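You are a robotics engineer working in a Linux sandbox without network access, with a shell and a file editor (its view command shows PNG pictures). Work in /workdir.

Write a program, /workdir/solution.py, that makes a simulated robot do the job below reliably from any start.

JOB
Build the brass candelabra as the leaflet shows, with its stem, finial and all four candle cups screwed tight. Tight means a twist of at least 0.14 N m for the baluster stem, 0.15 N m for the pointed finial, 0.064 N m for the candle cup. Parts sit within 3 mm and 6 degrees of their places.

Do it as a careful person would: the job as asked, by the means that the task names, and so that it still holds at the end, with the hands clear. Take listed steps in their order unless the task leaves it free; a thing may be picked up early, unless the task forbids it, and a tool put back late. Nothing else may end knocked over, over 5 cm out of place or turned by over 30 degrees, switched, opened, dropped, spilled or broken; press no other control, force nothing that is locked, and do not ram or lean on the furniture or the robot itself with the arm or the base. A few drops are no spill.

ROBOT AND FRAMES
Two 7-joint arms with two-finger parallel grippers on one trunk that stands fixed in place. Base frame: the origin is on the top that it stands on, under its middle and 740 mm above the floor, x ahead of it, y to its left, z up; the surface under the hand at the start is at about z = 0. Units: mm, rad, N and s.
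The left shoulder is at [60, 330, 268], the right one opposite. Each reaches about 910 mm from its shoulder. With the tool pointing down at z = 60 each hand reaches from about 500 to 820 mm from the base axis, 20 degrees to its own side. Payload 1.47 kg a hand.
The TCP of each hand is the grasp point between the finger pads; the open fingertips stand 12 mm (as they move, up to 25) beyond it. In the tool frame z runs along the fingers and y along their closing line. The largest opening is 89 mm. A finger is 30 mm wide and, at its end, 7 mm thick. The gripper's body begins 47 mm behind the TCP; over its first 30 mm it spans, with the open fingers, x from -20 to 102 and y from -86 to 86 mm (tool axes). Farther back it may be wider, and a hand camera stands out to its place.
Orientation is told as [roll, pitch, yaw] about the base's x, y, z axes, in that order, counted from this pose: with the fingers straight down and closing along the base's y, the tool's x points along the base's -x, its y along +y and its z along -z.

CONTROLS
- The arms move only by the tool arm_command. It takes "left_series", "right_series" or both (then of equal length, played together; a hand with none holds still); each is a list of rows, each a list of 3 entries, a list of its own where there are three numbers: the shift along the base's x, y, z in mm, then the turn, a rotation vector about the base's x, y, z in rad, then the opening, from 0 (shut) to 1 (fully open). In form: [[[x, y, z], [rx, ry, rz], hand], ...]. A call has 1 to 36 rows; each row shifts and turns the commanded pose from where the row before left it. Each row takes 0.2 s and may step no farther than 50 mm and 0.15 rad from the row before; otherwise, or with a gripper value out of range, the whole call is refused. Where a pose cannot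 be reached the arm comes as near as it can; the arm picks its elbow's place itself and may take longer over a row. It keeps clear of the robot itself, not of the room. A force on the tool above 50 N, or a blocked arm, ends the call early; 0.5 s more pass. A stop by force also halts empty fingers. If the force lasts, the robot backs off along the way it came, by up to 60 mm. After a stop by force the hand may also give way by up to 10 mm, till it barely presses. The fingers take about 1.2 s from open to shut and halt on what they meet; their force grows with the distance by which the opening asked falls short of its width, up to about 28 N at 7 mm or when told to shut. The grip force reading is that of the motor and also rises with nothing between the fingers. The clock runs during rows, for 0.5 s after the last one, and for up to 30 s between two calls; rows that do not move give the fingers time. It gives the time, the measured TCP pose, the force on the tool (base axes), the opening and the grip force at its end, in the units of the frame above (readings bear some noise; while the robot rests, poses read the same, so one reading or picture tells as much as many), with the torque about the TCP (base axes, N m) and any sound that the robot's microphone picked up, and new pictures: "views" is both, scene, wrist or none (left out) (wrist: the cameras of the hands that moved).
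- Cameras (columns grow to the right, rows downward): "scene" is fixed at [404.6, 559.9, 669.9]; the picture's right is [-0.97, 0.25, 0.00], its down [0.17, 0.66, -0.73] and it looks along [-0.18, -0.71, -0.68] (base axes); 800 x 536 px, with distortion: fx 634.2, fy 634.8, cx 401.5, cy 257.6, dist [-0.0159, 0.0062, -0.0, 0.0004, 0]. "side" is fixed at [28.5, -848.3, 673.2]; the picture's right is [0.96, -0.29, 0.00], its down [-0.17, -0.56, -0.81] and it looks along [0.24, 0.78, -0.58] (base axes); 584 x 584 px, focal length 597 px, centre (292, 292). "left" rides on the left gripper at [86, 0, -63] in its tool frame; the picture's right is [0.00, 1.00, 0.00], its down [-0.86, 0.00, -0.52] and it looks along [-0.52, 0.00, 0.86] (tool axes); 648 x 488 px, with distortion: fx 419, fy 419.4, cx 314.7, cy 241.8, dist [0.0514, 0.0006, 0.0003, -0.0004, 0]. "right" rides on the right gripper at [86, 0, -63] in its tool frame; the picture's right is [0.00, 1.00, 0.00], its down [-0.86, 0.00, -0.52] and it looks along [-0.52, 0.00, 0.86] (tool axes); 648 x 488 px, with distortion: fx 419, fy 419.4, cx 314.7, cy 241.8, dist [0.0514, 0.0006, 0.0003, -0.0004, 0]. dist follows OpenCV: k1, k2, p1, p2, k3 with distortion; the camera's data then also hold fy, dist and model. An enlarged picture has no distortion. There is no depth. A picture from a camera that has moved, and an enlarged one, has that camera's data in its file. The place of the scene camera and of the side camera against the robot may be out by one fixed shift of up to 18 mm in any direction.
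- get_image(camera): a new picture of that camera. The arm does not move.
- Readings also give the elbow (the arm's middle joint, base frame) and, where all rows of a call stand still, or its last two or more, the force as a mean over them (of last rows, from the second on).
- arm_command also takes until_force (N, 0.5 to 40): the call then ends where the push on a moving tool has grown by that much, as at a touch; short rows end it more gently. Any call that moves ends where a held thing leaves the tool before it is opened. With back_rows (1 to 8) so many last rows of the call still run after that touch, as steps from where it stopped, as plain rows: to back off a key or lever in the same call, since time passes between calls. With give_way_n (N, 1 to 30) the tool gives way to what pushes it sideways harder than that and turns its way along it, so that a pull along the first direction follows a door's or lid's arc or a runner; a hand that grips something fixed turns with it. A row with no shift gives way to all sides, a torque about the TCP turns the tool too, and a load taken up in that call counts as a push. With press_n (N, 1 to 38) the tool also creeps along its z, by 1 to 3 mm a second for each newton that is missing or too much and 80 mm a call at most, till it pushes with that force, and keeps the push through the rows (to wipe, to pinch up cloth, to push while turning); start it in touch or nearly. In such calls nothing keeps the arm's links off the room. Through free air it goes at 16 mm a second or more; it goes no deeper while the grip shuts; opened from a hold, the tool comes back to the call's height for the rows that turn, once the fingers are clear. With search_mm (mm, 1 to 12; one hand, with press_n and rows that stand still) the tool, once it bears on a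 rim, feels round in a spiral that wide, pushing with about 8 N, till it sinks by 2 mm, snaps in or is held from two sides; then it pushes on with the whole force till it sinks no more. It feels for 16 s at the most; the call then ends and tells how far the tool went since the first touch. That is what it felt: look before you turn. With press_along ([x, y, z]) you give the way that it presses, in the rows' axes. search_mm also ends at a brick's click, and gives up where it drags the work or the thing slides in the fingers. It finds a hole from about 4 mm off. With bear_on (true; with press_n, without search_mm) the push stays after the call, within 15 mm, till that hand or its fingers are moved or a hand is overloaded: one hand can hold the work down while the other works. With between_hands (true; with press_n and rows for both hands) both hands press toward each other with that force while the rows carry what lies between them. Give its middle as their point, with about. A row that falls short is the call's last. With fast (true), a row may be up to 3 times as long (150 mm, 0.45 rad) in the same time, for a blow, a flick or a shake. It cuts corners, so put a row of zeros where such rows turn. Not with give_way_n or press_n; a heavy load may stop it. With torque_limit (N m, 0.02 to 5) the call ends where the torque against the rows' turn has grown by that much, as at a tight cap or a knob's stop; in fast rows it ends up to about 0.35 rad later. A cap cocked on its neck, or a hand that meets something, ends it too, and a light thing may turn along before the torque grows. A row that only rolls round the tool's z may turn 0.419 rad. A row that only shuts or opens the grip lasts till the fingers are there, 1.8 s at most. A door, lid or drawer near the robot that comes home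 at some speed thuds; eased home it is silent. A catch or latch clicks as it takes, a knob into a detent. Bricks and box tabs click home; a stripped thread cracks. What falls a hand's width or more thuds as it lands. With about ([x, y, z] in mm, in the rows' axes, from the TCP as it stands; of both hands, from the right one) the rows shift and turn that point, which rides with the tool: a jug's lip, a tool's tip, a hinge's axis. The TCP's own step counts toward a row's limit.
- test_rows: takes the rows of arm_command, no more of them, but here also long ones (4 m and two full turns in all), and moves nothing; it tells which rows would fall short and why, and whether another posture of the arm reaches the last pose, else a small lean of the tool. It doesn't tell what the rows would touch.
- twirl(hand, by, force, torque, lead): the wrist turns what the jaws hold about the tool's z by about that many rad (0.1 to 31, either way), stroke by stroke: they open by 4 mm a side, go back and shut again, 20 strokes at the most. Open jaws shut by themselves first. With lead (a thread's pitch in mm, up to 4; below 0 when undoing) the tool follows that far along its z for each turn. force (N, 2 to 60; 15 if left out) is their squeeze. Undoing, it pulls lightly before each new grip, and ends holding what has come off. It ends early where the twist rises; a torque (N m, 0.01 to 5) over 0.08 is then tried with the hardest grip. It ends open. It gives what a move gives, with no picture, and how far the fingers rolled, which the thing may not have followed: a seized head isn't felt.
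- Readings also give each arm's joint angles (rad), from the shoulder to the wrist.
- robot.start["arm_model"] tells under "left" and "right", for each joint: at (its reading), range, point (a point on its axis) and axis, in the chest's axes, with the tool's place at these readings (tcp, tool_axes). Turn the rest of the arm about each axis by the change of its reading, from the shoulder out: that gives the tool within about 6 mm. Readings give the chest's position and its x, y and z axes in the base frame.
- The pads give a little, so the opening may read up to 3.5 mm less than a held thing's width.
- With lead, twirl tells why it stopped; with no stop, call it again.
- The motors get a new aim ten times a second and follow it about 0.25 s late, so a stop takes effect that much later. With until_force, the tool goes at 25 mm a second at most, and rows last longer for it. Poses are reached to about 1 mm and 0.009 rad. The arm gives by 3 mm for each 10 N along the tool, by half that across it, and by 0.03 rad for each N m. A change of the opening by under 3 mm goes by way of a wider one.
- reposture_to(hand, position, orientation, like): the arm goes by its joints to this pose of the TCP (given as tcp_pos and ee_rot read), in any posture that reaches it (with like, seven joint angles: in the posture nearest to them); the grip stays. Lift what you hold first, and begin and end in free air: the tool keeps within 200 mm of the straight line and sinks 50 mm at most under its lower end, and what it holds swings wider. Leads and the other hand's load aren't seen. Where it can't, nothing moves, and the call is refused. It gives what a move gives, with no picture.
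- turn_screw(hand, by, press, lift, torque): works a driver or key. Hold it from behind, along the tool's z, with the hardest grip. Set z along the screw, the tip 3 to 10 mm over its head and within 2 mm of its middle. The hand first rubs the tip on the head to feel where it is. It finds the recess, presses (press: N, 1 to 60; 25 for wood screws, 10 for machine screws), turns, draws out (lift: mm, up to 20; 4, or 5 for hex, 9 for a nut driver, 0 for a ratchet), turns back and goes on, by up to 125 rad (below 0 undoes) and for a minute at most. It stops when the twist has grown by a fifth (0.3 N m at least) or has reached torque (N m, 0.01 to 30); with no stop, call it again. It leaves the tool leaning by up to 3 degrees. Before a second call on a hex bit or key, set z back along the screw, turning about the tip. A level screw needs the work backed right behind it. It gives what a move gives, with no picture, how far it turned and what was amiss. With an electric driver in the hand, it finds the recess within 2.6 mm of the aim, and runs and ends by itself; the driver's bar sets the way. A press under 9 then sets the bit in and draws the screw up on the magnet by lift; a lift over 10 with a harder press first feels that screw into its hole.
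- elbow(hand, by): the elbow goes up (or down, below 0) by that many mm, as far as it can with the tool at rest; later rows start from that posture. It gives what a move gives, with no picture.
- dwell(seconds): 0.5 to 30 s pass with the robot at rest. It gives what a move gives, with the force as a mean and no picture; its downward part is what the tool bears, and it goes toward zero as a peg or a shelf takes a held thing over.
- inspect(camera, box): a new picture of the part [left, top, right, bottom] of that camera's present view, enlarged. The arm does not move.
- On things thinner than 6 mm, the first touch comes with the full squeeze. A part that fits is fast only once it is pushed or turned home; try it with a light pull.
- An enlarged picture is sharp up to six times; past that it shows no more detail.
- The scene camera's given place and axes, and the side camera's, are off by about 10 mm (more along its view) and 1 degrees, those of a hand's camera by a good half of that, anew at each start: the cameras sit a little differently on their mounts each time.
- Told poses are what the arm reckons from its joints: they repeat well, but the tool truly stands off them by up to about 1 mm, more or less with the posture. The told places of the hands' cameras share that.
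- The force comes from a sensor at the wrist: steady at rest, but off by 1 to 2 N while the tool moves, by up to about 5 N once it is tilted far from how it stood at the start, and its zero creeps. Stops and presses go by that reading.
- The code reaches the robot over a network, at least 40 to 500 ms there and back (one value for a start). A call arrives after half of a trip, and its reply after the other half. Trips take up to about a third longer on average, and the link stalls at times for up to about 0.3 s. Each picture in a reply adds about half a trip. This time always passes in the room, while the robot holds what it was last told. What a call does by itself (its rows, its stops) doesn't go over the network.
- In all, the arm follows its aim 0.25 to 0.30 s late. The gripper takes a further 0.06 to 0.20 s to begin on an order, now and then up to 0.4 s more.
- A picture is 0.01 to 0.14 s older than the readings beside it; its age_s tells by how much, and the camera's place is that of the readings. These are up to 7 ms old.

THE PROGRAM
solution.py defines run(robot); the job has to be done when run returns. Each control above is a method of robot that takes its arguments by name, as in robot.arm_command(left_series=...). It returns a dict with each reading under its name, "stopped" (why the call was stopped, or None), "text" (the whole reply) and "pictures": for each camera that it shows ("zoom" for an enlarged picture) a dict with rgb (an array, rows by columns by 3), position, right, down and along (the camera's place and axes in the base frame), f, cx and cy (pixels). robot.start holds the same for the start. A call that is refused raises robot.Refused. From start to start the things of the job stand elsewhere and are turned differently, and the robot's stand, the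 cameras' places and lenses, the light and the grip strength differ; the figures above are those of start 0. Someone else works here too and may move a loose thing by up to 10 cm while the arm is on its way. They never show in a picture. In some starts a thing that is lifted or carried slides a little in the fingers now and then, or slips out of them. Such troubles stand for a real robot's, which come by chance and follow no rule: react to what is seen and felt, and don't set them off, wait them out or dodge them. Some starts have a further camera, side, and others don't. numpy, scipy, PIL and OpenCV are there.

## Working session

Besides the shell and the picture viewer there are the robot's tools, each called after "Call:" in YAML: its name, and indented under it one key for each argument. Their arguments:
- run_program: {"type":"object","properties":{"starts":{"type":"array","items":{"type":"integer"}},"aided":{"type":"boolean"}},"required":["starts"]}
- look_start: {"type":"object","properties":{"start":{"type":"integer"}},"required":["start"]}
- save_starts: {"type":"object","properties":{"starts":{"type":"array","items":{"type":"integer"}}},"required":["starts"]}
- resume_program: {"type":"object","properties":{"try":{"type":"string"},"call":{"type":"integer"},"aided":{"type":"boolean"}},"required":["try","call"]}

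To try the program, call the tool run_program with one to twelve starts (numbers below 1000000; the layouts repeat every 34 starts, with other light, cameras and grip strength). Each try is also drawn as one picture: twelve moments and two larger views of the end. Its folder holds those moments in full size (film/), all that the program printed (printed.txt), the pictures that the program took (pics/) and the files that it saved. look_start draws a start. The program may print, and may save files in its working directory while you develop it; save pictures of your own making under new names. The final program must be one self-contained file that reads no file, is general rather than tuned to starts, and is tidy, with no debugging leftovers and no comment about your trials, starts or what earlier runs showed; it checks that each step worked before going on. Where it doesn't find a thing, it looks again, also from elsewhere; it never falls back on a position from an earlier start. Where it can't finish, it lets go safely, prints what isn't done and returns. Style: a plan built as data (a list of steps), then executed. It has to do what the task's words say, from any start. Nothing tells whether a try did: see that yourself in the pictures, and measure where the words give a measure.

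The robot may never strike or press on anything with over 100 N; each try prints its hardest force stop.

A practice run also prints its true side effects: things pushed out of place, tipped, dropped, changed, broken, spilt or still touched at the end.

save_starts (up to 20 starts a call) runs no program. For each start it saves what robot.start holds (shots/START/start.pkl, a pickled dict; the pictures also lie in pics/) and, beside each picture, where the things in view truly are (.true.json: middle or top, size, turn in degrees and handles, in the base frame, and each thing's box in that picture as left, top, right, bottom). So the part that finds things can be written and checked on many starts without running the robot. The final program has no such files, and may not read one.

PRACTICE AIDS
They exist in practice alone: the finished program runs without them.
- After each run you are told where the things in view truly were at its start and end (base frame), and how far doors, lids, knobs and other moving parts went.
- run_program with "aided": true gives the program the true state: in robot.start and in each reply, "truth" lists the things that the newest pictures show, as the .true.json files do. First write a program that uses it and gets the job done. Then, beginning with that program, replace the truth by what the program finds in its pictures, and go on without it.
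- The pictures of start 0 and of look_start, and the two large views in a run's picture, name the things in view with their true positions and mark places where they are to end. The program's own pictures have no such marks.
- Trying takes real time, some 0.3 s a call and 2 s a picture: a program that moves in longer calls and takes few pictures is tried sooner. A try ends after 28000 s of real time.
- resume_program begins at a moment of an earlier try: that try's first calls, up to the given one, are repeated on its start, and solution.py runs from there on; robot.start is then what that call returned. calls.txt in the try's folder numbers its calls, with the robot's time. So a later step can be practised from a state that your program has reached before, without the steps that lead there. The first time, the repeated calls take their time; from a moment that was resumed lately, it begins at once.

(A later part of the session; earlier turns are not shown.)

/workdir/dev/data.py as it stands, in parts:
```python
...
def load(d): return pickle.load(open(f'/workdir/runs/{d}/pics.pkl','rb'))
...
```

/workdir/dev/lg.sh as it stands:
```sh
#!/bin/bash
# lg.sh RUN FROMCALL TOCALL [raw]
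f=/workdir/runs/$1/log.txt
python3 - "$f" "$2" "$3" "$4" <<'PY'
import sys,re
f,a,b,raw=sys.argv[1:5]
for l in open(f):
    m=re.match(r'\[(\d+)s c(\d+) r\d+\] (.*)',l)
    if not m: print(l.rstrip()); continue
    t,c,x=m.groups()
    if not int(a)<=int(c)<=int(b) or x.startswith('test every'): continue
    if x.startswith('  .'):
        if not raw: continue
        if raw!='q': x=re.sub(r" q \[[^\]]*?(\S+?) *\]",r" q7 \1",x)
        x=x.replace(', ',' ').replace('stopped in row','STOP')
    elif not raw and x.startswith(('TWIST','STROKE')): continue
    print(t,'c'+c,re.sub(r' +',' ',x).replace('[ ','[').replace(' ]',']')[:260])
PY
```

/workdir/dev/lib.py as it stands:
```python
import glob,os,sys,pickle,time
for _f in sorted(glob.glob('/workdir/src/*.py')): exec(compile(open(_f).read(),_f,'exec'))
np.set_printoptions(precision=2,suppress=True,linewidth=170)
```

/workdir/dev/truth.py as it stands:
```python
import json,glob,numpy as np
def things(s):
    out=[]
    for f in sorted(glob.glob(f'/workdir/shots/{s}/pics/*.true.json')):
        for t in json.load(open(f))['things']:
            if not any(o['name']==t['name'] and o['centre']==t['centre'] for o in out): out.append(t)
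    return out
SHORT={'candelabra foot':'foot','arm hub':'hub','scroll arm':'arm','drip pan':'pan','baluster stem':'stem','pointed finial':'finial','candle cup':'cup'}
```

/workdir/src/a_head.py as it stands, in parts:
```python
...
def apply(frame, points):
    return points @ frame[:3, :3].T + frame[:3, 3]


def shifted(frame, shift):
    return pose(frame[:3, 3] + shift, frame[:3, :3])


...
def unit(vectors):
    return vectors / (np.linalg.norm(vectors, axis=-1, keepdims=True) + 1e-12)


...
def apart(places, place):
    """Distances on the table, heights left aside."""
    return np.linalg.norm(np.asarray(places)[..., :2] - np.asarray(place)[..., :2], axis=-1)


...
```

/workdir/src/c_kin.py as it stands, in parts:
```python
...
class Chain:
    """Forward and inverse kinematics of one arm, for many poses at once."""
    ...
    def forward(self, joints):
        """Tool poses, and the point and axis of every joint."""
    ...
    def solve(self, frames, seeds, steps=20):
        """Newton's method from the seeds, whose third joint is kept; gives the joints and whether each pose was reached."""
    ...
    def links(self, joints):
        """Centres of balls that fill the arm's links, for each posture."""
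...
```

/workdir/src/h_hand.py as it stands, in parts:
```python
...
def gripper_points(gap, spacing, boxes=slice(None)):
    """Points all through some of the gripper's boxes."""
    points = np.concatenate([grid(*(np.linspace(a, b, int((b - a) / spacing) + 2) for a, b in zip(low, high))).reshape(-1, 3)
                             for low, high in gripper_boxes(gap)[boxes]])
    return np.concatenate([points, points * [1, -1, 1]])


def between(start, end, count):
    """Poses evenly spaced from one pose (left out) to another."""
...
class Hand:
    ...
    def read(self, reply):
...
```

```bash
cd /workdir; cat > dev/guardfit.py <<'EOF'
exec(open('/workdir/dev/data.py').read())
import re
start=pickle.load(open('/workdir/shots/0/start.pkl','rb')); CH={s:Chain(start,s) for s in ('left','right')}
def data():
  for run in ('013_start0','013_start1'):
    for d in pickle.load(open(f'/workdir/runs/{run}/guard.pkl','rb')):
        m=re.search(r'\(row (\d): (.*?); short by ([\d.]+) mm and ([\d.]+)',d['text'])
        if not m or m[1]!='3' or d['tag'][0][-1]==720: continue
        F=d['frames']; u=unit((F[1]-F[2])[:3,3]); e=shifted(F[2],u*float(m[3])); ch=CH[d['side']]; q=d['joints']
        t=ch.forward(q[None])[0][0]
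        for a,b in itertools.pairwise([t,F[0],F[1],e]):
            for f in between(a,b,12): q=ch.solve(f[None],q[None],8)[0][0]
        yield d,e,q,m[2]
if __name__=='__main__':
  np.set_printoptions(precision=2,suppress=True,linewidth=200)
  for d,e,q,why in data():
    if d['tag'][0][0]=='far' and d['tag'][3] in(45,-45,-90): continue
    if d['tag'][0][0]=='near' and (d['tag'][1]>0 or d['tag'][3]==-90): continue
    post=np.array([0,0]) if d['tag'][0][0]=='mid' else np.array([60,330]); ch=CH[d['side']]
    dist=lambda p:np.hypot(apart(p,post),np.maximum(p[...,2]-268,0))
    L=ch.links(q[None])[0]; ax=apply(e,np.outer([0,-50,-100,-150,-200,-250],Z)); g=apply(e,gripper_points(22,8,slice(7))); c=apply(e,np.array([86,0,-80.]))
    print(d['tag'][0][:2],d['tag'][1:],'r%.0f'%apart(e[:3,3],post),'L',dist(L[8:]).round().astype(int),'ax',dist(ax).round().astype(int),'g%.0f cam%.0f'%(dist(g).min(),dist(c)),'q',q[[1,3,4,5]].round(1),why[-8:])
EOF
python3 dev/guardfit.py | sed 's/  */ /g; s/\[ /[/g' | grep -v "^('far.*, 300," | cut -c1-170
```

```text
('far', 1) (-75, 30, 0, 0, 0) r171 L [402 358 316 278 244 207 171] ax [171 171 171 171 171 171] g129 cam85 q [0.4 2.1 -0. 0.6] t's body
('far', 1) (-75, 30, 90, 0, 0) r137 L [378 332 288 247 211 174 137] ax [137 137 137 137 137 138] g74 cam162 q [0.5 2. -0. 0.7] ther arm
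('far', 1) (-75, 30, 180, 0, 0) r137 L [378 332 288 247 211 174 137] ax [137 137 137 137 137 138] g95 cam223 q [0.5 2. -0. 0.7] ther arm
('far', 1) (-75, 160, 0, 0, 0) r197 L [506 455 404 353 303 250 201] ax [197 197 197 201 217 243] g159 cam111 q [0.1 2.1 -0. 0.9] ther arm
('far', 1) (-75, 160, 90, 0, 0) r149 L [468 416 365 313 262 206 155] ax [149 149 149 155 175 206] g86 cam172 q [0.2 2. -0. 1. ] ther arm
('far', 1) (-75, 160, 180, 0, 0) r155 L [473 421 370 318 267 212 161] ax [155 155 155 161 180 210] g117 cam241 q [0.2 2. -0. 0.9] ther arm
('far', 1) (-75, 30, 0, 30, 0) r114 L [382 341 303 270 243 213 189] ax [114 139 164 189 214 239] g89 cam80 q [0.5 2.1 1.5 0.1] t's body
('far', 1) (-75, 30, 90, 30, 0) r154 L [404 364 327 294 267 246 229] ax [154 179 204 229 254 279] g117 cam212 q [0.4 2.2 1.7 0.1] houlder)
('far', 1) (-75, 30, 180, 30, 0) r88 L [367 326 288 255 228 193 163] ax [88 113 138 163 188 213] g64 cam202 q [0.5 2.1 1.3 0.1] t's body
('far', 1) (-40, 30, 0, 0, 0) r177 L [367 324 284 248 219 196 177] ax [177 177 177 177 177 177] g135 cam91 q [0.6 1.9 0.1 0.7] ther arm
('far', 1) (-40, 30, 90, 0, 0) r176 L [366 323 283 247 218 195 176] ax [176 176 176 176 176 176] g113 cam196 q [0.6 1.8 0.1 0.7] ther arm
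('far', 1) (-40, 30, 180, 0, 0) r176 L [366 323 283 247 218 195 176] ax [176 176 176 176 176 176] g134 cam262 q [0.6 1.8 0.1 0.7] ther arm
('far', 1) (-40, 160, 0, 0, 0) r245 L [475 431 388 348 311 275 249] ax [245 245 245 249 262 283] g207 cam159 q [0.3 1.9 0. 1. ] ther arm
('far', 1) (-40, 160, 90, 0, 0) r187 L [446 399 353 309 268 224 192] ax [187 187 187 192 208 235] g124 cam206 q [0.4 1.8 0. 1. ] ther arm
('far', 1) (-40, 160, 180, 0, 0) r195 L [451 404 358 314 274 231 199] ax [195 195 195 199 216 241] g157 cam281 q [0.3 1.8 0. 1. ] ther arm
('far', 1) (-40, 30, 0, 30, 0) r120 L [363 323 287 256 233 211 195] ax [120 145 170 195 220 245] g95 cam86 q [0.6 1.9 0.9 0.6] t's body
('far', 1) (-40, 30, 90, 30, 0) r110 L [358 318 281 249 225 202 185] ax [110 135 160 185 210 235] g73 cam173 q [0.6 1.9 0.9 0.6] t's body
('far', 1) (-40, 30, 180, 30, 0) r96 L [351 310 271 239 213 189 171] ax [96 121 146 171 196 221] g72 cam210 q [0.6 1.8 0.9 0.6] t's body
('far', 1.57) (-75, 30, 0, 0, 0) r171 L [402 358 316 278 244 207 171] ax [171 171 171 171 171 171] g129 cam85 q [0.4 2.1 -0. 0.6] t's body
('far', 1.57) (-75, 30, 90, 0, 0) r135 L [376 330 286 245 209 172 135] ax [135 135 135 135 135 136] g72 cam160 q [0.5 2. -0. 0.7] t's body
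('far', 1.57) (-75, 160, 0, 0, 0) r171 L [485 434 383 331 281 226 176] ax [171 171 171 176 194 222] g133 cam85 q [0.2 2. -0. 0.9] ther arm
('far', 1.57) (-75, 160, 90, 0, 0) r132 L [454 403 351 299 248 191 138] ax [132 132 132 139 161 194] g69 cam158 q [0.3 1.9 -0. 1. ] ther arm
('far', 1.57) (-40, 30, 0, 0, 0) r177 L [367 324 284 248 219 196 177] ax [177 177 177 177 177 177] g135 cam91 q [0.6 1.9 0.1 0.7] t's body
('far', 1.57) (-40, 30, 90, 0, 0) r145 L [350 305 263 224 192 166 145] ax [145 145 145 145 145 145] g82 cam169 q [0.6 1.8 0.1 0.7] ther arm
('far', 1.57) (-40, 160, 0, 0, 0) r209 L [458 411 366 324 284 243 213] ax [209 209 209 213 228 253] g171 cam123 q [0.3 1.8 0. 1. ] ther arm
('far', 1.57) (-40, 160, 90, 0, 0) r157 L [431 383 335 289 246 199 162] ax [157 157 157 163 182 212] g94 cam179 q [0.4 1.7 0. 1. ] ther arm
('near',) (-45, 30, 20, 0, 0) r196 L [196 156 125 111 120 158 196] ax [196 196 196 196 196 196] g144 cam119 q [-0.5 3.2 0. 0.5] t's body
('near',) (-45, 30, 90, 0, 0) r184 L [190 148 114 99 108 146 184] ax [184 184 184 184 184 184] g121 cam203 q [-0.6 3.2 0. 0.5] t's body
('near',) (-45, 30, 180, 0, 0) r185 L [190 149 115 100 109 147 185] ax [185 185 185 185 185 185] g143 cam271 q [-0.6 3.2 0. 0.5] t's body
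('near',) (-45, 30, 20, 15, 0) r139 L [201 163 134 122 131 154 178] ax [139 152 165 178 191 204] g113 cam87 q [-0.6 3.2 0. 0.8] houlder)
('near',) (-45, 30, 90, 15, 0) r140 L [201 163 135 123 132 155 179] ax [140 153 166 179 192 205] g88 cam182 q [-0.6 3.2 0. 0.8] houlder)
('near',) (-45, 30, 180, 15, 0) r113 L [188 146 112 95 105 128 152] ax [113 126 139 152 165 178] g93 cam217 q [-0.8 3.3 0. 0.9] t's body
('near',) (-45, 30, 20, 30, 0) r108 L [219 186 164 157 166 174 183] ax [108 133 158 183 208 233] g79 cam83 q [-0.3 3.1 0. 0.9] t's body
('near',) (-45, 30, 90, 30, 0) r108 L [219 186 164 157 166 174 183] ax [108 133 158 183 208 233] g71 cam171 q [-0.3 3.1 0. 0.9] t's body
('near',) (-45, 30, 180, 30, 0) r95 L [212 177 153 144 153 161 170] ax [95 120 145 170 195 220] g71 cam209 q [-0.4 3.1 0. 1. ] t's body
('near',) (-45, 30, 20, 45, 0) r106 L [250 227 215 215 227 219 212] ax [106 141 177 212 247 283] g75 cam109 q [-0. 2.8 0. 1.1] t's body
('near',) (-45, 30, 90, 45, 0) r109 L [252 229 218 218 230 222 215] ax [109 144 180 215 250 286] g78 cam187 q [-0. 2.8 0. 1.1] t's body
('near',) (-45, 30, 180, 45, 0) r98 L [246 222 208 207 219 211 204] ax [98 133 169 204 239 275] g71 cam215 q [-0. 2.9 0. 1.1] t's body
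('near',) (-45, 30, 20, 30, 1.57) r174 L [211 177 152 143 152 171 189] ax [174 176 181 190 201 214] g139 cam94 q [-0.4 3.1 0.7 0.8] t's body
('near',) (-45, 30, 90, 30, 1.57) r160 L [205 168 142 131 140 158 177] ax [160 162 168 177 189 203] g97 cam164 q [-0.4 3.1 0.7 0.8] t's body
('near',) (-45, 30, 180, 30, 1.57) r123 L [190 148 115 100 109 126 144] ax [123 126 133 144 159 175] g85 cam213 q [-0.6 3.2 0.5 0.9] t's body
('near',) (-45, 30, 20, 30, -1.57) r138 L [196 155 124 111 120 138 157] ax [138 140 147 157 170 186] g84 cam87 q [-0.5 3.2 -0.5 0.9] t's body
('near',) (-45, 30, 90, 30, -1.57) r136 L [195 154 123 109 118 137 155] ax [136 138 145 155 169 185] g73 cam178 q [-0.5 3.2 -0.5 0.9] t's body
('near',) (-45, 30, 180, 30, -1.57) r130 L [192 151 119 104 114 132 150] ax [130 132 139 150 164 180] g92 cam220 q [-0.6 3.2 -0.5 0.9] t's body
('near',) (-45, 30, 20, 15, 3.14) r231 L [184 140 103 85 94 143 192] ax [231 218 205 192 179 166] g115 cam135 q [-0.4 3.3 0.1 0. ] houlder)
('near',) (-45, 30, 90, 15, 3.14) r231 L [184 140 103 85 94 143 192] ax [231 218 205 192 179 166] g123 cam227 q [-0.4 3.3 0.1 0. ] houlder)
('near',) (-45, 30, 180, 15, 3.14) r231 L [184 140 103 85 94 143 192] ax [231 218 205 192 179 166] g123 cam293 q [-0.4 3.3 0.1 0. ] houlder)
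('near',) (-45, 160, 20, 0, 0) r157 L [216 182 159 151 161 149 162] ax [157 157 157 163 182 212] g110 cam82 q [-1.3 3.1 0. 1.4] t's body
('near',) (-45, 160, 90, 0, 0) r132 L [210 175 150 141 150 130 138] ax [132 132 132 139 161 194] g69 cam158 q [-1.5 3.1 0. 1.5] t's body
('near',) (-45, 160, 180, 0, 0) r127 L [209 174 148 139 148 127 134] ax [127 127 127 134 157 191] g89 cam213 q [-1.5 3.1 0. 1.6] t's body
('near',) (-45, 160, 20, 15, 0) r137 L [234 207 190 186 197 178 179] ax [137 150 163 180 207 242] g111 cam85 q [-1. 2.9 0. 1.5] t's body
('near',) (-45, 160, 90, 15, 0) r115 L [227 198 178 173 184 160 158] ax [115 128 141 158 187 224] g63 cam161 q [-1.1 3. 0. 1.6] t's body
('near',) (-45, 160, 180, 15, 0) r102 L [224 193 172 166 176 149 146] ax [102 115 128 146 176 214] g82 cam206 q [-1.2 3. 0. 1.6] t's body
('near',) (-45, 160, 20, 30, 0) r108 L [246 222 208 208 219 193 184] ax [108 133 158 184 218 257] g79 cam83 q [-0.8 2.9 0. 1.6] t's body
('near',) (-45, 160, 90, 30, 0) r98 L [242 217 202 200 212 184 174] ax [98 123 148 174 208 248] g61 cam163 q [-0.8 2.9 0. 1.6] t's body
('near',) (-45, 160, 180, 30, 0) r93 L [240 214 199 197 208 180 169] ax [93 118 143 169 204 244] g69 cam207 q [-0.9 2.9 0. 1.6] t's body
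('near',) (-45, 160, 20, 45, 0) r99 L [262 243 235 237 251 220 205] ax [99 134 170 205 243 284] g68 cam103 q [-0.5 2.8 0. 1.7] t's body
('near',) (-45, 160, 90, 45, 0) r98 L [262 243 234 236 250 219 204] ax [98 133 169 204 242 283] g67 cam177 q [-0.5 2.8 0. 1.7] t's body
('near',) (-45, 160, 180, 45, 0) r96 L [261 242 232 235 248 218 202] ax [96 131 167 202 240 281] g69 cam213 q [-0.5 2.8 0. 1.7] t's body
('near',) (-45, 160, 20, 30, 1.57) r175 L [233 205 188 184 195 183 192] ax [175 177 182 192 212 241] g140 cam95 q [-0.9 3. 0.5 1.4] t's body
('near',) (-45, 160, 90, 30, 1.57) r130 L [222 191 170 163 173 151 152] ax [130 132 139 152 177 211] g67 cam135 q [-1.1 3. 0.4 1.6] t's body
('near',) (-45, 160, 180, 30, 1.57) r113 L [219 187 165 158 167 140 137] ax [113 116 124 137 164 200] g75 cam203 q [-1.2 3. 0.4 1.7] t's body
('near',) (-45, 160, 20, 30, -1.57) r137 L [223 191 171 164 174 154 158] ax [137 139 146 158 182 215] g83 cam86 q [-1.1 3. -0.4 1.6] t's body
('near',) (-45, 160, 90, 30, -1.57) r130 L [221 190 168 162 171 150 152] ax [130 132 139 152 177 211] g67 cam173 q [-1.1 3. -0.3 1.6] t's body
('near',) (-45, 160, 180, 30, -1.57) r112 L [218 185 163 156 165 139 137] ax [112 115 123 137 164 200] g74 cam202 q [-1.2 3.1 -0.3 1.7] t's body
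('near',) (-45, 160, 20, 15, 3.14) r185 L [196 156 125 111 121 122 151] ax [185 172 159 151 158 180] g101 cam91 q [-1.6 3.2 0.1 1.3] t's body
('near',) (-45, 160, 90, 15, 3.14) r163 L [192 151 119 104 114 105 130] ax [163 150 137 130 140 166] g76 cam166 q [-1.9 3.2 0.1 1.5] houlder)
('near',) (-45, 160, 180, 15, 3.14) r163 L [192 151 119 104 114 105 130] ax [163 150 137 130 140 166] g89 cam225 q [-1.8 3.2 0.1 1.5] houlder)
('near',) (-45, 300, 20, 0, 0) r95 L [278 263 259 264 280 237 205] ax [100 125 163 205 251 298] g75 cam117 q [-1.4 2.7 0. 1.9] t's body
('near',) (-45, 300, 90, 0, 0) r96 L [278 263 259 264 280 238 206] ax [101 126 163 206 251 298] g73 cam171 q [-1.4 2.7 0. 1.9] t's body
('near',) (-45, 300, 180, 0, 0) r85 L [277 263 258 264 279 235 201] ax [91 118 157 201 247 295] g71 cam204 q [-1.5 2.7 0. 1.9] t's body
('near',) (-45, 300, 20, 15, 0) r98 L [290 280 278 286 303 259 223] ax [103 137 179 224 270 318] g74 cam140 q [-1.1 2.6 0. 2. ] t's body
('near',) (-45, 300, 90, 15, 0) r95 L [290 279 277 286 302 258 222] ax [100 135 176 222 269 317] g70 cam181 q [-1.1 2.6 0. 2. ] t's body
('near',) (-45, 300, 180, 15, 0) r92 L [290 278 277 285 302 257 220] ax [97 132 174 220 267 315] g73 cam214 q [-1.2 2.6 0. 2. ] t's body
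('near',) (-45, 300, 20, 30, 0) r99 L [302 294 295 306 324 277 237] ax [104 145 190 238 286 335] g73 cam160 q [-0.9 2.5 0. 2. ] t's body
('near',) (-45, 300, 90, 30, 0) r96 L [301 293 294 304 323 276 235] ax [101 143 188 235 284 333] g70 cam190 q [-0.9 2.5 0. 2. ] t's body
('near',) (-45, 300, 180, 30, 0) r95 L [301 293 294 304 322 275 235] ax [100 142 187 235 283 332] g73 cam217 q [-0.9 2.5 0. 2. ] t's body
('near',) (-45, 300, 20, 45, 0) r95 L [309 304 307 319 338 288 244] ax [100 147 195 244 293 343] g70 cam176 q [-0.7 2.5 0. 2.1] t's body
('near',) (-45, 300, 90, 45, 0) r95 L [309 304 307 319 338 288 244] ax [100 147 195 244 293 343] g70 cam195 q [-0.7 2.5 0. 2.1] t's body
('near',) (-45, 300, 180, 45, 0) r95 L [309 304 307 319 338 288 244] ax [100 147 195 244 293 343] g72 cam214 q [-0.7 2.5 0. 2.1] t's body
('near',) (-45, 300, 20, 30, 1.57) r92 L [283 270 267 274 290 242 201] ax [97 122 158 201 246 293] g69 cam117 q [-1.2 2.6 0.3 2.1] t's body
('near',) (-45, 300, 90, 30, 1.57) r88 L [283 270 267 274 290 241 199] ax [94 119 156 199 245 292] g64 cam173 q [-1.2 2.6 0.3 2.1] t's body
('near',) (-45, 300, 180, 30, 1.57) r91 L [283 270 267 274 290 241 200] ax [96 121 158 200 246 293] g76 cam208 q [-1.2 2.6 0.3 2.1] t's body
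('near',) (-45, 300, 20, 30, -1.57) r93 L [282 268 265 271 287 240 201] ax [98 122 159 201 247 293] g78 cam109 q [-1.2 2.6 -0.3 2.1] t's body
('near',) (-45, 300, 90, 30, -1.57) r100 L [282 269 265 272 287 242 204] ax [105 128 163 205 249 296] g73 cam163 q [-1.1 2.6 -0.3 2.1] t's body
('near',) (-45, 300, 180, 30, -1.57) r91 L [282 268 265 271 287 240 200] ax [96 121 158 200 246 293] g76 cam208 q [-1.2 2.6 -0.3 2.1] t's body
('near',) (-45, 300, 20, 15, 3.14) r91 L [267 250 242 246 260 217 184] ax [96 112 144 184 229 275] g75 cam93 q [-1.7 2.7 0.2 1.9] t's body
('near',) (-45, 300, 90, 15, 3.14) r93 L [266 248 241 244 258 216 185] ax [98 113 145 185 229 275] g55 cam157 q [-1.7 2.7 0.2 1.9] t's body
('near',) (-45, 300, 180, 15, 3.14) r81 L [271 254 248 252 267 221 184] ax [87 105 140 182 227 274] g71 cam195 q [-1.8 2.7 0.3 2. ] t's body
('mid',) (0, 30, 0, 0, 0) r124 L [270 226 186 153 133 123 124] ax [124 124 124 124 124 125] g82 cam38 q [0. 2.7 -0. 0.4] t's body
('mid',) (0, 30, 90, 0, 0) r97 L [266 220 177 141 117 100 97] ax [97 97 97 97 97 98] g34 cam130 q [-0. 2.7 0. 0.4] t's body
('mid',) (0, 30, -90, 0, 0) r97 L [266 220 177 141 117 100 97] ax [97 97 97 97 97 98] g34 cam130 q [-0. 2.7 0. 0.4] t's body
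('mid',) (0, 30, 180, 0, 0) r71 L [263 215 170 131 103 79 71] ax [71 71 71 71 71 72] g29 cam157 q [-0. 2.8 0. 0.4] t's body
('mid',) (0, 300, 0, 0, 0) r55 L [432 392 355 322 294 240 190] ax [64 99 143 190 238 287] g42 cam116 q [-0.5 2.3 0. 1.3] t's body
```

```bash
cd /workdir; python3 -c "
import cv2,numpy as np
L=[('103',20),('103',39),('112',33),('112',42),('119',51),('119',53)]
a=[cv2.imread(f'runs/012_start{r}/fits/{n:03d}_hold_arm.jpg') for r,n in L]
im=np.vstack([np.hstack(a[:3]),np.hstack(a[3:])])
cv2.imwrite('view/a.png',cv2.resize(im,None,fx=.8,fy=.8,interpolation=cv2.INTER_AREA))"; dev/lg.sh 012_start119 755 775 r | cut -c1-150
```

```text
1239 c755  . r [397.1 41.5 203.8] [0. 0.26 -0.48] F [1.7 0.4 -0.3] T [-0.08 0.22 0.03] g 8.9 q7 -2.03 right joints allow a turn about the tool's z of:
1240 c756  . r [398.3 41.1 203.7] [-0.01 0.26 -0.47] F [1.8 0.6 -0.2] T [-0.12 0.23 0.04] g 8.9 q7 -2.03 right joints allow a turn about the tool's z 
1242 c757  . r [397.7 41.0 199.4] [-0.01 0.26 -0.47] F [1.2 0.2 0.7] T [-0.07 0.29 0.03] g 8.9 q7 -2.04 right joints allow a turn about the tool's z o
1242 c757 SINK 15.3 [-0.6 -0.4 0.9] [-0.04 -0.43]
1244 c758  . r [397.8 41.0 199.1] [-0.01 0.26 -0.48] F [1.5 0.1 0.6] T [-0.04 0.22 0.02] g 8.9 q7 -2.04 right joints allow a turn about the tool's z o
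1244 c758 SINK 15.0 [-0.3 -0.5 0.8] [0.06 -0.43]
1245 c759  . r [399.0 42.4 203.7] [0. 0.26 -0.48] F [1.3 0.4 -0.2] T [-0.07 0.17 0.02] g 8.9 q7 -2.03 right joints allow a turn about the tool's z of:
1246 c760  . r [399.5 41.6 203.2] [0. 0.26 -0.48] F [1.4 0.7 -0.4] T [-0.12 0.19 0.03] g 8.9 q7 -2.03 right joints allow a turn about the tool's z of:
1248 c761  . r [399.6 41.6 200.6] [0. 0.26 -0.48] F [1.5 0.3 1.0] T [-0.02 0.21 0.01] g 8.9 q7 -2.03 right joints allow a turn about the tool's z of: 
1248 c761 SINK 16.5 [0.1 -0.4 1.4] [0.74 -0.27]
1250 c762  . r [399.6 41.1 200.1] [0. 0.26 -0.48] F [1.6 0.2 0.8] T [-0.08 0.18 0.03] g 8.9 q7 -2.03 right joints allow a turn about the tool's z of: 
1250 c762 SINK 16.0 [0.2 -0.5 1.2] [0.74 -0.77]
1251 c763  . r [397.1 42.7 203.8] [0. 0.26 -0.48] F [1.7 0.2 -0.3] T [-0.04 0.22 0.01] g 8.9 q7 -2.03 right joints allow a turn about the tool's z of:
1252 c764  . r [397.3 42.7 203.4] [-0.01 0.27 -0.48] F [1.2 0.3 -0.3] T [-0.07 0.15 0.01] g 8.9 q7 -2.02 right joints allow a turn about the tool's z 
1254 c765  . r [398.0 43.0 200.0] [-0.01 0.27 -0.48] F [1.6 0.5 0.9] T [-0.07 0.2 0.02] g 8.9 q7 -2.02 right joints allow a turn about the tool's z of
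1254 c765 SINK 15.9 [0.4 0.2 1.2] [0.34 0.38]
1256 c766  . r [398.0 43.1 199.3] [-0.01 0.27 -0.48] F [1.4 0.5 -0.6] T [-0.07 0.2 0.03] g 9.1 q7 -2.02 right joints allow a turn about the tool's z o
1256 c766 SINK 15.2 [0.2 0.2 -0.3] [0.34 0.48]
1257 c767  . r [396.5 41.5 203.8] [0. 0.26 -0.47] F [1.4 0.7 -0.4] T [-0.11 0.19 0.03] g 8.9 q7 -2.04 right joints allow a turn about the tool's z of:
1258 c768  . r [396.5 41.5 203.5] [0. 0.26 -0.48] F [1.2 0.7 -0.7] T [-0.11 0.17 0.03] g 8.9 q7 -2.03 right joints allow a turn about the tool's z of:
1260 c769  . r [397.0 42.0 198.9] [0. 0.26 -0.48] F [1.7 0.5 0.7] T [-0.07 0.23 0.03] g 8.9 q7 -2.03 right joints allow a turn about the tool's z of: 
1260 c769 SINK 14.8 [0.5 -0.2 1.4] [0.42 0.28]
1262 c770  . r [396.9 41.9 198.3] [0. 0.27 -0.48] F [1.7 0.5 -0.1] T [-0.1 0.22 0.03] g 8.9 q7 -2.04 right joints allow a turn about the tool's z of: 
1262 c770 SINK 14.2 [0.5 -0.2 0.6] [0.32 0.18]
1264 c771  . r [397.4 41.8 197.1] [0.01 0.26 -0.48] F [1.5 0.5 0.2] T [-0.12 0.19 0.03] g 8.9 q7 -2.03 right joints allow a turn about the tool's z of
1264 c771 SINK 13.0 [0.3 -0.2 0.9] [0.82 0.08]
1267 c772  . r [398.3 41.2 190.2] [-0. 0.26 -0.48] F [2.1 -0.4 1.1] T [-0.09 0.23 0.04] g 8.9 q7 -2.03 right joints allow a turn about the tool's z of
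1267 c772 SINK 6.1 [0.9 -1.1 1.8] [1.72 -0.52]
1268 c773  . r [395.7 41.0 203.7] [-0. 0.26 -0.48] F [1.7 0.7 -0.5] T [-0.11 0.23 0.03] g 8.9 q7 -2.02 right joints allow a turn about the tool's z of
1270 c774  . r [396.6 40.0 203.3] [0. 0.27 -0.48] F [1.4 0.6 -0.4] T [-0.11 0.18 0.02] g 8.9 q7 -2.03 right joints allow a turn about the tool's z of:
1272 c775  . r [397.0 40.6 190.3] [0. 0.27 -0.48] F [1.3 0.3 0.9] T [-0.03 0.16 0.01] g 8.9 q7 -2.04 right joints allow a turn about the tool's z of: 
1272 c775 SINK 6.2 [-0.1 -0.3 1.3] [-0.1 0.19]
```

View /workdir/view/a.png

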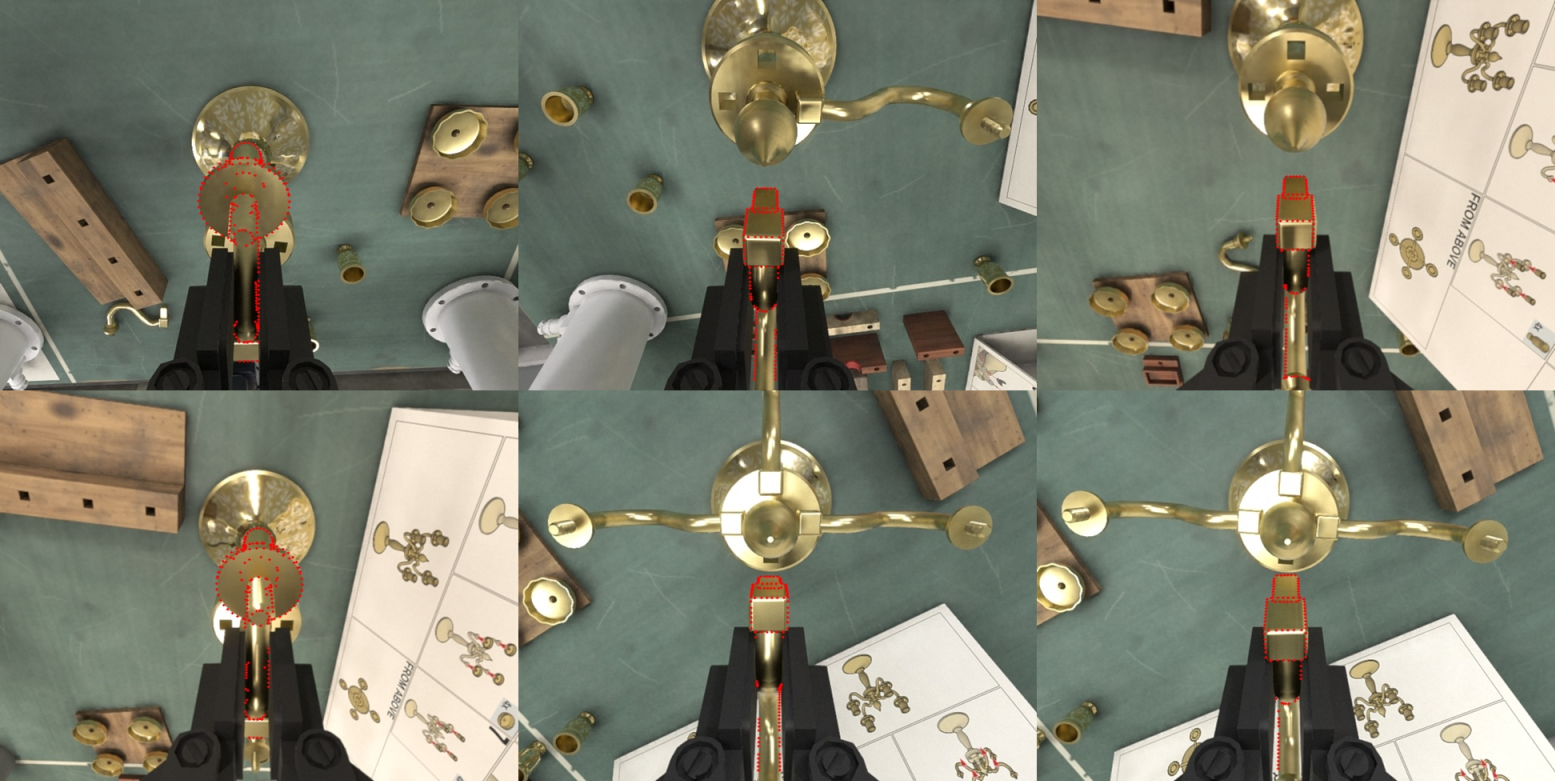

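```bash
cd /workdir && wc -l src/*.py && cat src/a_head.py src/b_shapes.py src/c_kin.py
```

```text
    88 src/a_head.py
    88 src/b_shapes.py
    77 src/c_kin.py
   166 src/d_view.py
    82 src/e_fit.py
   187 src/f_find.py
    63 src/g_ground.py
   167 src/h_hand.py
   249 src/i_plan.py
   202 src/j_bench.py
   223 src/k_handle.py
   331 src/l_build.py
  1923 total
"""Builds the brass candelabra: finds its parts with the hand cameras, then follows the leaflet."""
import copy
import heapq
import itertools
from collections.abc import Callable
from dataclasses import dataclass

import cv2
import numpy as np
from scipy import ndimage
from scipy.interpolate import CubicSpline
from scipy.optimize import least_squares
from scipy.spatial import cKDTree
from scipy.spatial.transform import Rotation

cv2.setNumThreads(1)

# ---------------------------------------------------------------- poses (mm, rad; 4 x 4 matrices)

X, Y, Z = np.eye(3)
TOOL_DOWN = np.diag([-1.0, 1.0, -1.0])


def pose(position=(0, 0, 0), rotation=np.eye(3)):
    result = np.eye(4)
    result[:3, :3], result[:3, 3] = rotation, position
    return result


def turn(vector):
    return Rotation.from_rotvec(vector).as_matrix()


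def rotation_vector(matrix):
    return Rotation.from_matrix(matrix).as_rotvec()


def inverse(frame):
    return pose(-frame[:3, :3].T @ frame[:3, 3], frame[:3, :3].T)


def apply(frame, points):
    return points @ frame[:3, :3].T + frame[:3, 3]


def shifted(frame, shift):
    return pose(frame[:3, 3] + shift, frame[:3, :3])


def turned(frame, vector, about):
    rotation = turn(vector)
    return pose(about + rotation @ (frame[:3, 3] - about), rotation @ frame[:3, :3])


def tool_down(position, yaw):
    """The tool pointing down, its camera looking towards the bearing `yaw`."""
    return pose(position, turn(yaw * Z) @ TOOL_DOWN)


def unit(vectors):
    return vectors / (np.linalg.norm(vectors, axis=-1, keepdims=True) + 1e-12)


def length(vector):
    return float(np.linalg.norm(vector))


def apart(places, place):
    """Distances on the table, heights left aside."""
    return np.linalg.norm(np.asarray(places)[..., :2] - np.asarray(place)[..., :2], axis=-1)


def bearing(vector):
    return float(np.arctan2(vector[1], vector[0]))


def angle(first, second):
    return float(np.arccos(np.clip(unit(first) @ unit(second), -1, 1)))


def nearest_rotation(matrix):
    u, _, vt = np.linalg.svd(matrix)
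    return u @ vt


def grid(*axes):
    return np.stack(np.meshgrid(*axes, indexing="ij"), -1).astype(np.float32)


# ---------------------------------------------------------------- shapes of the parts

def resample(corners, step):
    """The polyline through the corners, with points at most `step` apart."""
    corners = np.array(corners, float)
    pieces = [np.linspace(a, b, int(np.ceil(length(b - a) / step)), endpoint=False) for a, b in itertools.pairwise(corners)]
    return np.concatenate(pieces + [corners[-1:]])


def lathed(profile, at=(0, 0, 0), square=False, scallops=0.0):
    """Rings round a vertical axis, from (radius, height) corners listed with the metal on their left."""
    profile = resample(profile, 1.6)
    count = 24 if square else 8 * int(np.clip(profile[:, 0].max() / 1.9, 4, 22))
    around = np.arange(count) * 2 * np.pi / count
    ring = np.c_[np.cos(around), np.sin(around), np.zeros(count)]
    if square:
        ring /= np.abs(ring).max(1, keepdims=True)
    radius = profile[:, :1] + scallops * np.cos(12 * around) * (profile[:, :1] > 15) * profile[:, 1:] / 10
    return np.maximum(radius, 0.01)[..., None] * ring + profile[:, 1:, None] * Z + at


def bent_tube(path, radius):
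    """Rings along a smooth curve through (x, z) corners."""
    curve = CubicSpline(np.r_[0, np.cumsum(np.linalg.norm(np.diff(path, axis=0), axis=1))], np.insert(path, 1, 0, 1))
    along = np.arange(0, curve.x[-1], 1.5)
    across = np.cross(Y, unit(curve(along, 1)))[:, None]
    around = np.arange(24)[:, None] * 2 * np.pi / 24
    return curve(along)[:, None] + radius * (np.cos(around) * across + np.sin(around) * Y)


class Shape:
    """A surface made of stacks of rings: its facets and the edges between them."""

    def __init__(self, *stacks):
        centres, normals, edges = [], [], []
        for rings in stacks:
            onward = np.roll(rings, -1, 1)
            normal = unit(np.cross(onward[:-1] - rings[1:], onward[1:] - rings[:-1]))
            centres.append((rings[:-1] + rings[1:] + onward[:-1] + onward[1:]).reshape(-1, 3) / 4)
            normals.append(normal.reshape(-1, 3))
            for start, end, *sides in ((rings[1:-1], onward[1:-1], normal[:-1], normal[1:]),
                                       (rings[:-1], rings[1:], normal, np.roll(normal, 1, 1))):
                edges.append(np.stack([(start + end) / 2, end - start, *sides], 2).reshape(-1, 4, 3))
        self.points, self.normals = np.concatenate(centres), np.concatenate(normals)
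        self.edges = np.concatenate(edges)
        self.sharp = (self.edges[:, 2] * self.edges[:, 3]).sum(1) < 0.75
        low, high = self.points.min(0), self.points.max(0)
        self.middle, self.height, self.span = (low + high) / 2, high[2], length(high - low)
        spaced = np.unique((self.points // 4).astype(int), axis=0, return_index=True)[1]
        spaced = np.random.default_rng(0).permutation(spaced)
        self.skin, normals = self.points[spaced], self.normals[spaced]
        self.tree = cKDTree(self.points)
        self.inside, outside = self.skin - 1.5 * normals, self.skin + 5 * normals
        outside = outside[(self.distance(outside) > 3.5) & (((outside - self.middle) * normals).sum(1) > 0)]
        self.outside = np.resize(outside, self.inside.shape)
        self.heart = self.inside[np.linalg.norm(self.inside - self.middle, axis=1).argmin()]
        self.girth = min(high - low)

    def distance(self, points):
        """How far points lie outside the surface (negative within)."""
        distance, nearest = self.tree.query(points)
        return distance * np.sign(((points - self.points[nearest]) * self.normals[nearest]).sum(-1))


HOLE_CIRCLE, ARM_REACH = 19.0, 71.7
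QUARTERS = [turn(Z * k * np.pi / 2) for k in range(4)]
SHAPES = {
    "foot": Shape(lathed([(56, 0), (57.8, 0), (57.8, 4.2), (55, 5), (45, 9), (35, 14.5), (25, 21), (19, 26.5), (16, 31),
                          (15.1, 33.7), (3.8, 33.7), (3.8, 46.8), (3.1, 48), (0, 48)])),
    "stem": Shape(lathed([(0, 0), (15, 0), (15, 4.3), (10, 10.5), (10, 16), (11.4, 22), (14, 29), (14.7, 35), (14.8, 42),
                          (14, 48), (13, 55), (11.7, 62), (10.4, 70), (9, 78), (8, 86.5), (10.5, 90), (11.2, 92),
                          (8.5, 97), (9, 99), (13, 104), (13, 105.2), (2.9, 105.2), (2.9, 133), (2, 135), (0, 135)])),
    "hub": Shape(lathed([(3.2, 2), (3.2, 0), (26.5, 0), (27.9, 1.4), (27.9, 16.3), (26.5, 18), (3.2, 18), (3.2, 16)]),
                 *(lathed([(5, 18), (4, 18), (4, 0), (5, 0)], HOLE_CIRCLE * quarter @ X, square=True)
                   for quarter in QUARTERS)),
    "finial": Shape(lathed([(0, 0), (9.9, 0), (9.9, 3.4), (7, 7), (6.7, 18), (7.5, 21), (6, 26), (10, 33), (11.8, 38),
                            (11.8, 43), (9.9, 49), (5.7, 57.4), (1, 68), (0, 68)])),
    "arm": Shape(lathed([(0, 0), (3, 0), (4, 1.6), (4, 17), (5.5, 17), (5.5, 31.8), (0, 31.8)], square=True),
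                 bent_tube([(5.3, 25.4), (17.3, 30.3), (21.7, 28.3), (32.2, 17.7), (41.6, 6.9), (47.2, 4.3), (60.2, 5.3),
                            (64.9, 9.3), (71.2, 20.5), (71.7, 26.8), (71.7, 34)], 4.3),
                 lathed([(4.3, 34), (7, 36.8), (4.7, 39.8), (10, 43.3), (10, 46), (2.7, 46), (2.7, 57), (1.9, 58), (0, 58)],
                        ARM_REACH * X)),
    "pan": Shape(lathed([(3.8, 1), (3.8, 0), (21.8, 0), (24, 10), (22.4, 10), (20.8, 2.3), (3.8, 2.3), (3.8, 1)],
                        scallops=0.55)),
    "cup": Shape(lathed([(0, 0), (9.9, 0), (9.9, 3), (7.5, 6.5), (8, 9), (9.5, 12), (12.9, 15.6), (13.4, 22), (13.4, 30),
                         (13.8, 36), (14.4, 40), (14.4, 41.5), (11.4, 41.5), (11.4, 20), (0, 20)])),
}

# ---------------------------------------------------------------- kinematics

class Chain:
    """Forward and inverse kinematics of one arm, for many poses at once."""

    def __init__(self, start, side):
        model, chest = start["arm_model"][side], np.array(start["chest position"])
        self.at, self.limits = np.array(model["at"]), np.array(model["range"]).T
        self.points, self.axes = np.array(model["point"]) + chest, unit(np.array(model["axis"]))
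        self.tool = pose(np.array(model["tcp"]) + chest, nearest_rotation(np.array(model["tool_axes"]).T))
        self.cross = np.array([np.cross(np.eye(3), axis) for axis in self.axes])
        self.shoulder = self.points[0]

    def forward(self, joints):
        """Tool poses, and the point and axis of every joint."""
        count = len(joints)
        rotation, origin = np.tile(np.eye(3), (count, 1, 1)), np.zeros((count, 3))
        points, axes = np.empty((count, 7, 3)), np.empty((count, 7, 3))
        for i, cross in enumerate(self.cross):
            points[:, i], axes[:, i] = rotation @ self.points[i] + origin, rotation @ self.axes[i]
            by = (joints[:, i] - self.at[i])[:, None, None]
            rotation = rotation @ (np.eye(3) + np.sin(by) * cross + (1 - np.cos(by)) * (cross @ cross))
            origin = points[:, i] - rotation @ self.points[i]
        frames = np.tile(np.eye(4), (count, 1, 1))
        frames[:, :3, :3], frames[:, :3, 3] = rotation, origin
        return frames @ self.tool, points, axes

    def solve(self, frames, seeds, steps=20):
        """Newton's method from the seeds, whose third joint is kept; gives the joints and whether each pose was reached."""
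        joints = np.array(seeds, float)
        for _ in range(steps):
            tools, points, axes = self.forward(joints)
            error = np.c_[(frames[:, :3, 3] - tools[:, :3, 3]) / 300,
                          rotation_vector(frames[:, :3, :3] @ tools[:, :3, :3].transpose(0, 2, 1))]
            jacobian = np.concatenate([np.cross(axes, tools[:, None, :3, 3] - points) / 300, axes], 2)
            jacobian[:, 2] = 0
            if np.abs(error).max() < 1e-3:
                break
            normal = jacobian.transpose(0, 2, 1) @ jacobian + 2e-4 * np.eye(6)
            change = (jacobian @ np.linalg.solve(normal, error[..., None]))[..., 0]
            joints += change / np.maximum(1, np.abs(change).max(1, keepdims=True) / 0.5)
            joints[:, 0::2] = (joints[:, 0::2] + np.pi) % (2 * np.pi) - np.pi
        inside = ((joints > self.limits[0] + 0.06) & (joints < self.limits[1] - 0.06)).all(1)
        return joints, inside & (np.abs(error).max(1) < 2e-3)

    def strain(self, joints):
        """How awkward postures are: the plain one has the elbow up and the wrist unturned."""
        margin = np.minimum(joints - self.limits[0], self.limits[1] - joints)
        return (0.6 * np.abs(joints[:, 2]) + 0.5 * np.abs(joints[:, 4])
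                + 4 * np.maximum(0, 0.35 - margin).sum(1) + 2 * np.maximum(0, joints[:, 3] - 2.6))

    def solve_anew(self, frames):
        """Several postures for each pose, from seeds with the elbow and the wrist set differently, and which of them reach it."""
        wrists = frames[:, :3, 3] - 220 * frames[:, :3, 2] - self.shoulder
        seeds = np.tile([[-0.7 * elbow, 0, elbow, 1.3, wrist, bend, 0.0] for elbow, wrist, bend in
                         ((0, 0, 1.2), (0, 1.5, 1), (0, -1.5, 1), (0, 0, -1), (0.7, 0, 1.2), (-0.7, 0, 1.2))], (len(frames), 1, 1))
        seeds[..., 0] += self.axes[0, 2] * np.arctan2(wrists[:, 1], wrists[:, 0])[:, None]
        frames, seeds, shape = np.repeat(frames, seeds.shape[1], 0), seeds.reshape(-1, 7), seeds.shape
        tools, _, axes = self.forward(seeds)
        seeds[:, 6] = np.arctan2((np.cross(tools[:, :3, 0], frames[:, :3, 0]) * axes[:, 6]).sum(1), (tools * frames)[:, :3, 0].sum(1))
        joints, reached = self.solve(frames, seeds)
        return joints.reshape(shape), reached.reshape(shape[:2])

    def posture(self, frame):
        """The least awkward posture that reaches a pose."""
        joints, reached = self.solve_anew(frame[None])
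        return joints[0, np.argmin(self.strain(joints[0]) + 100 * ~reached[0])]

    def links(self, joints):
        """Centres of balls that fill the arm's links, for each posture."""
        _, points, axes = self.forward(joints)
        forearm = axes[:, 4] * np.sign(((points[:, 3] - points[:, 4]) * axes[:, 4]).sum(1))[:, None]
        corners = [points[:, 1], points[:, 2], points[:, 3], points[:, 4] + 260 * forearm, points[:, 4], points[:, 6]]
        return np.stack([a + share * (b - a) for (a, b), count in zip(itertools.pairwise(corners), (5, 1, 2, 5, 2))
                         for share in np.arange(1, count + 1) / count], 1)
```

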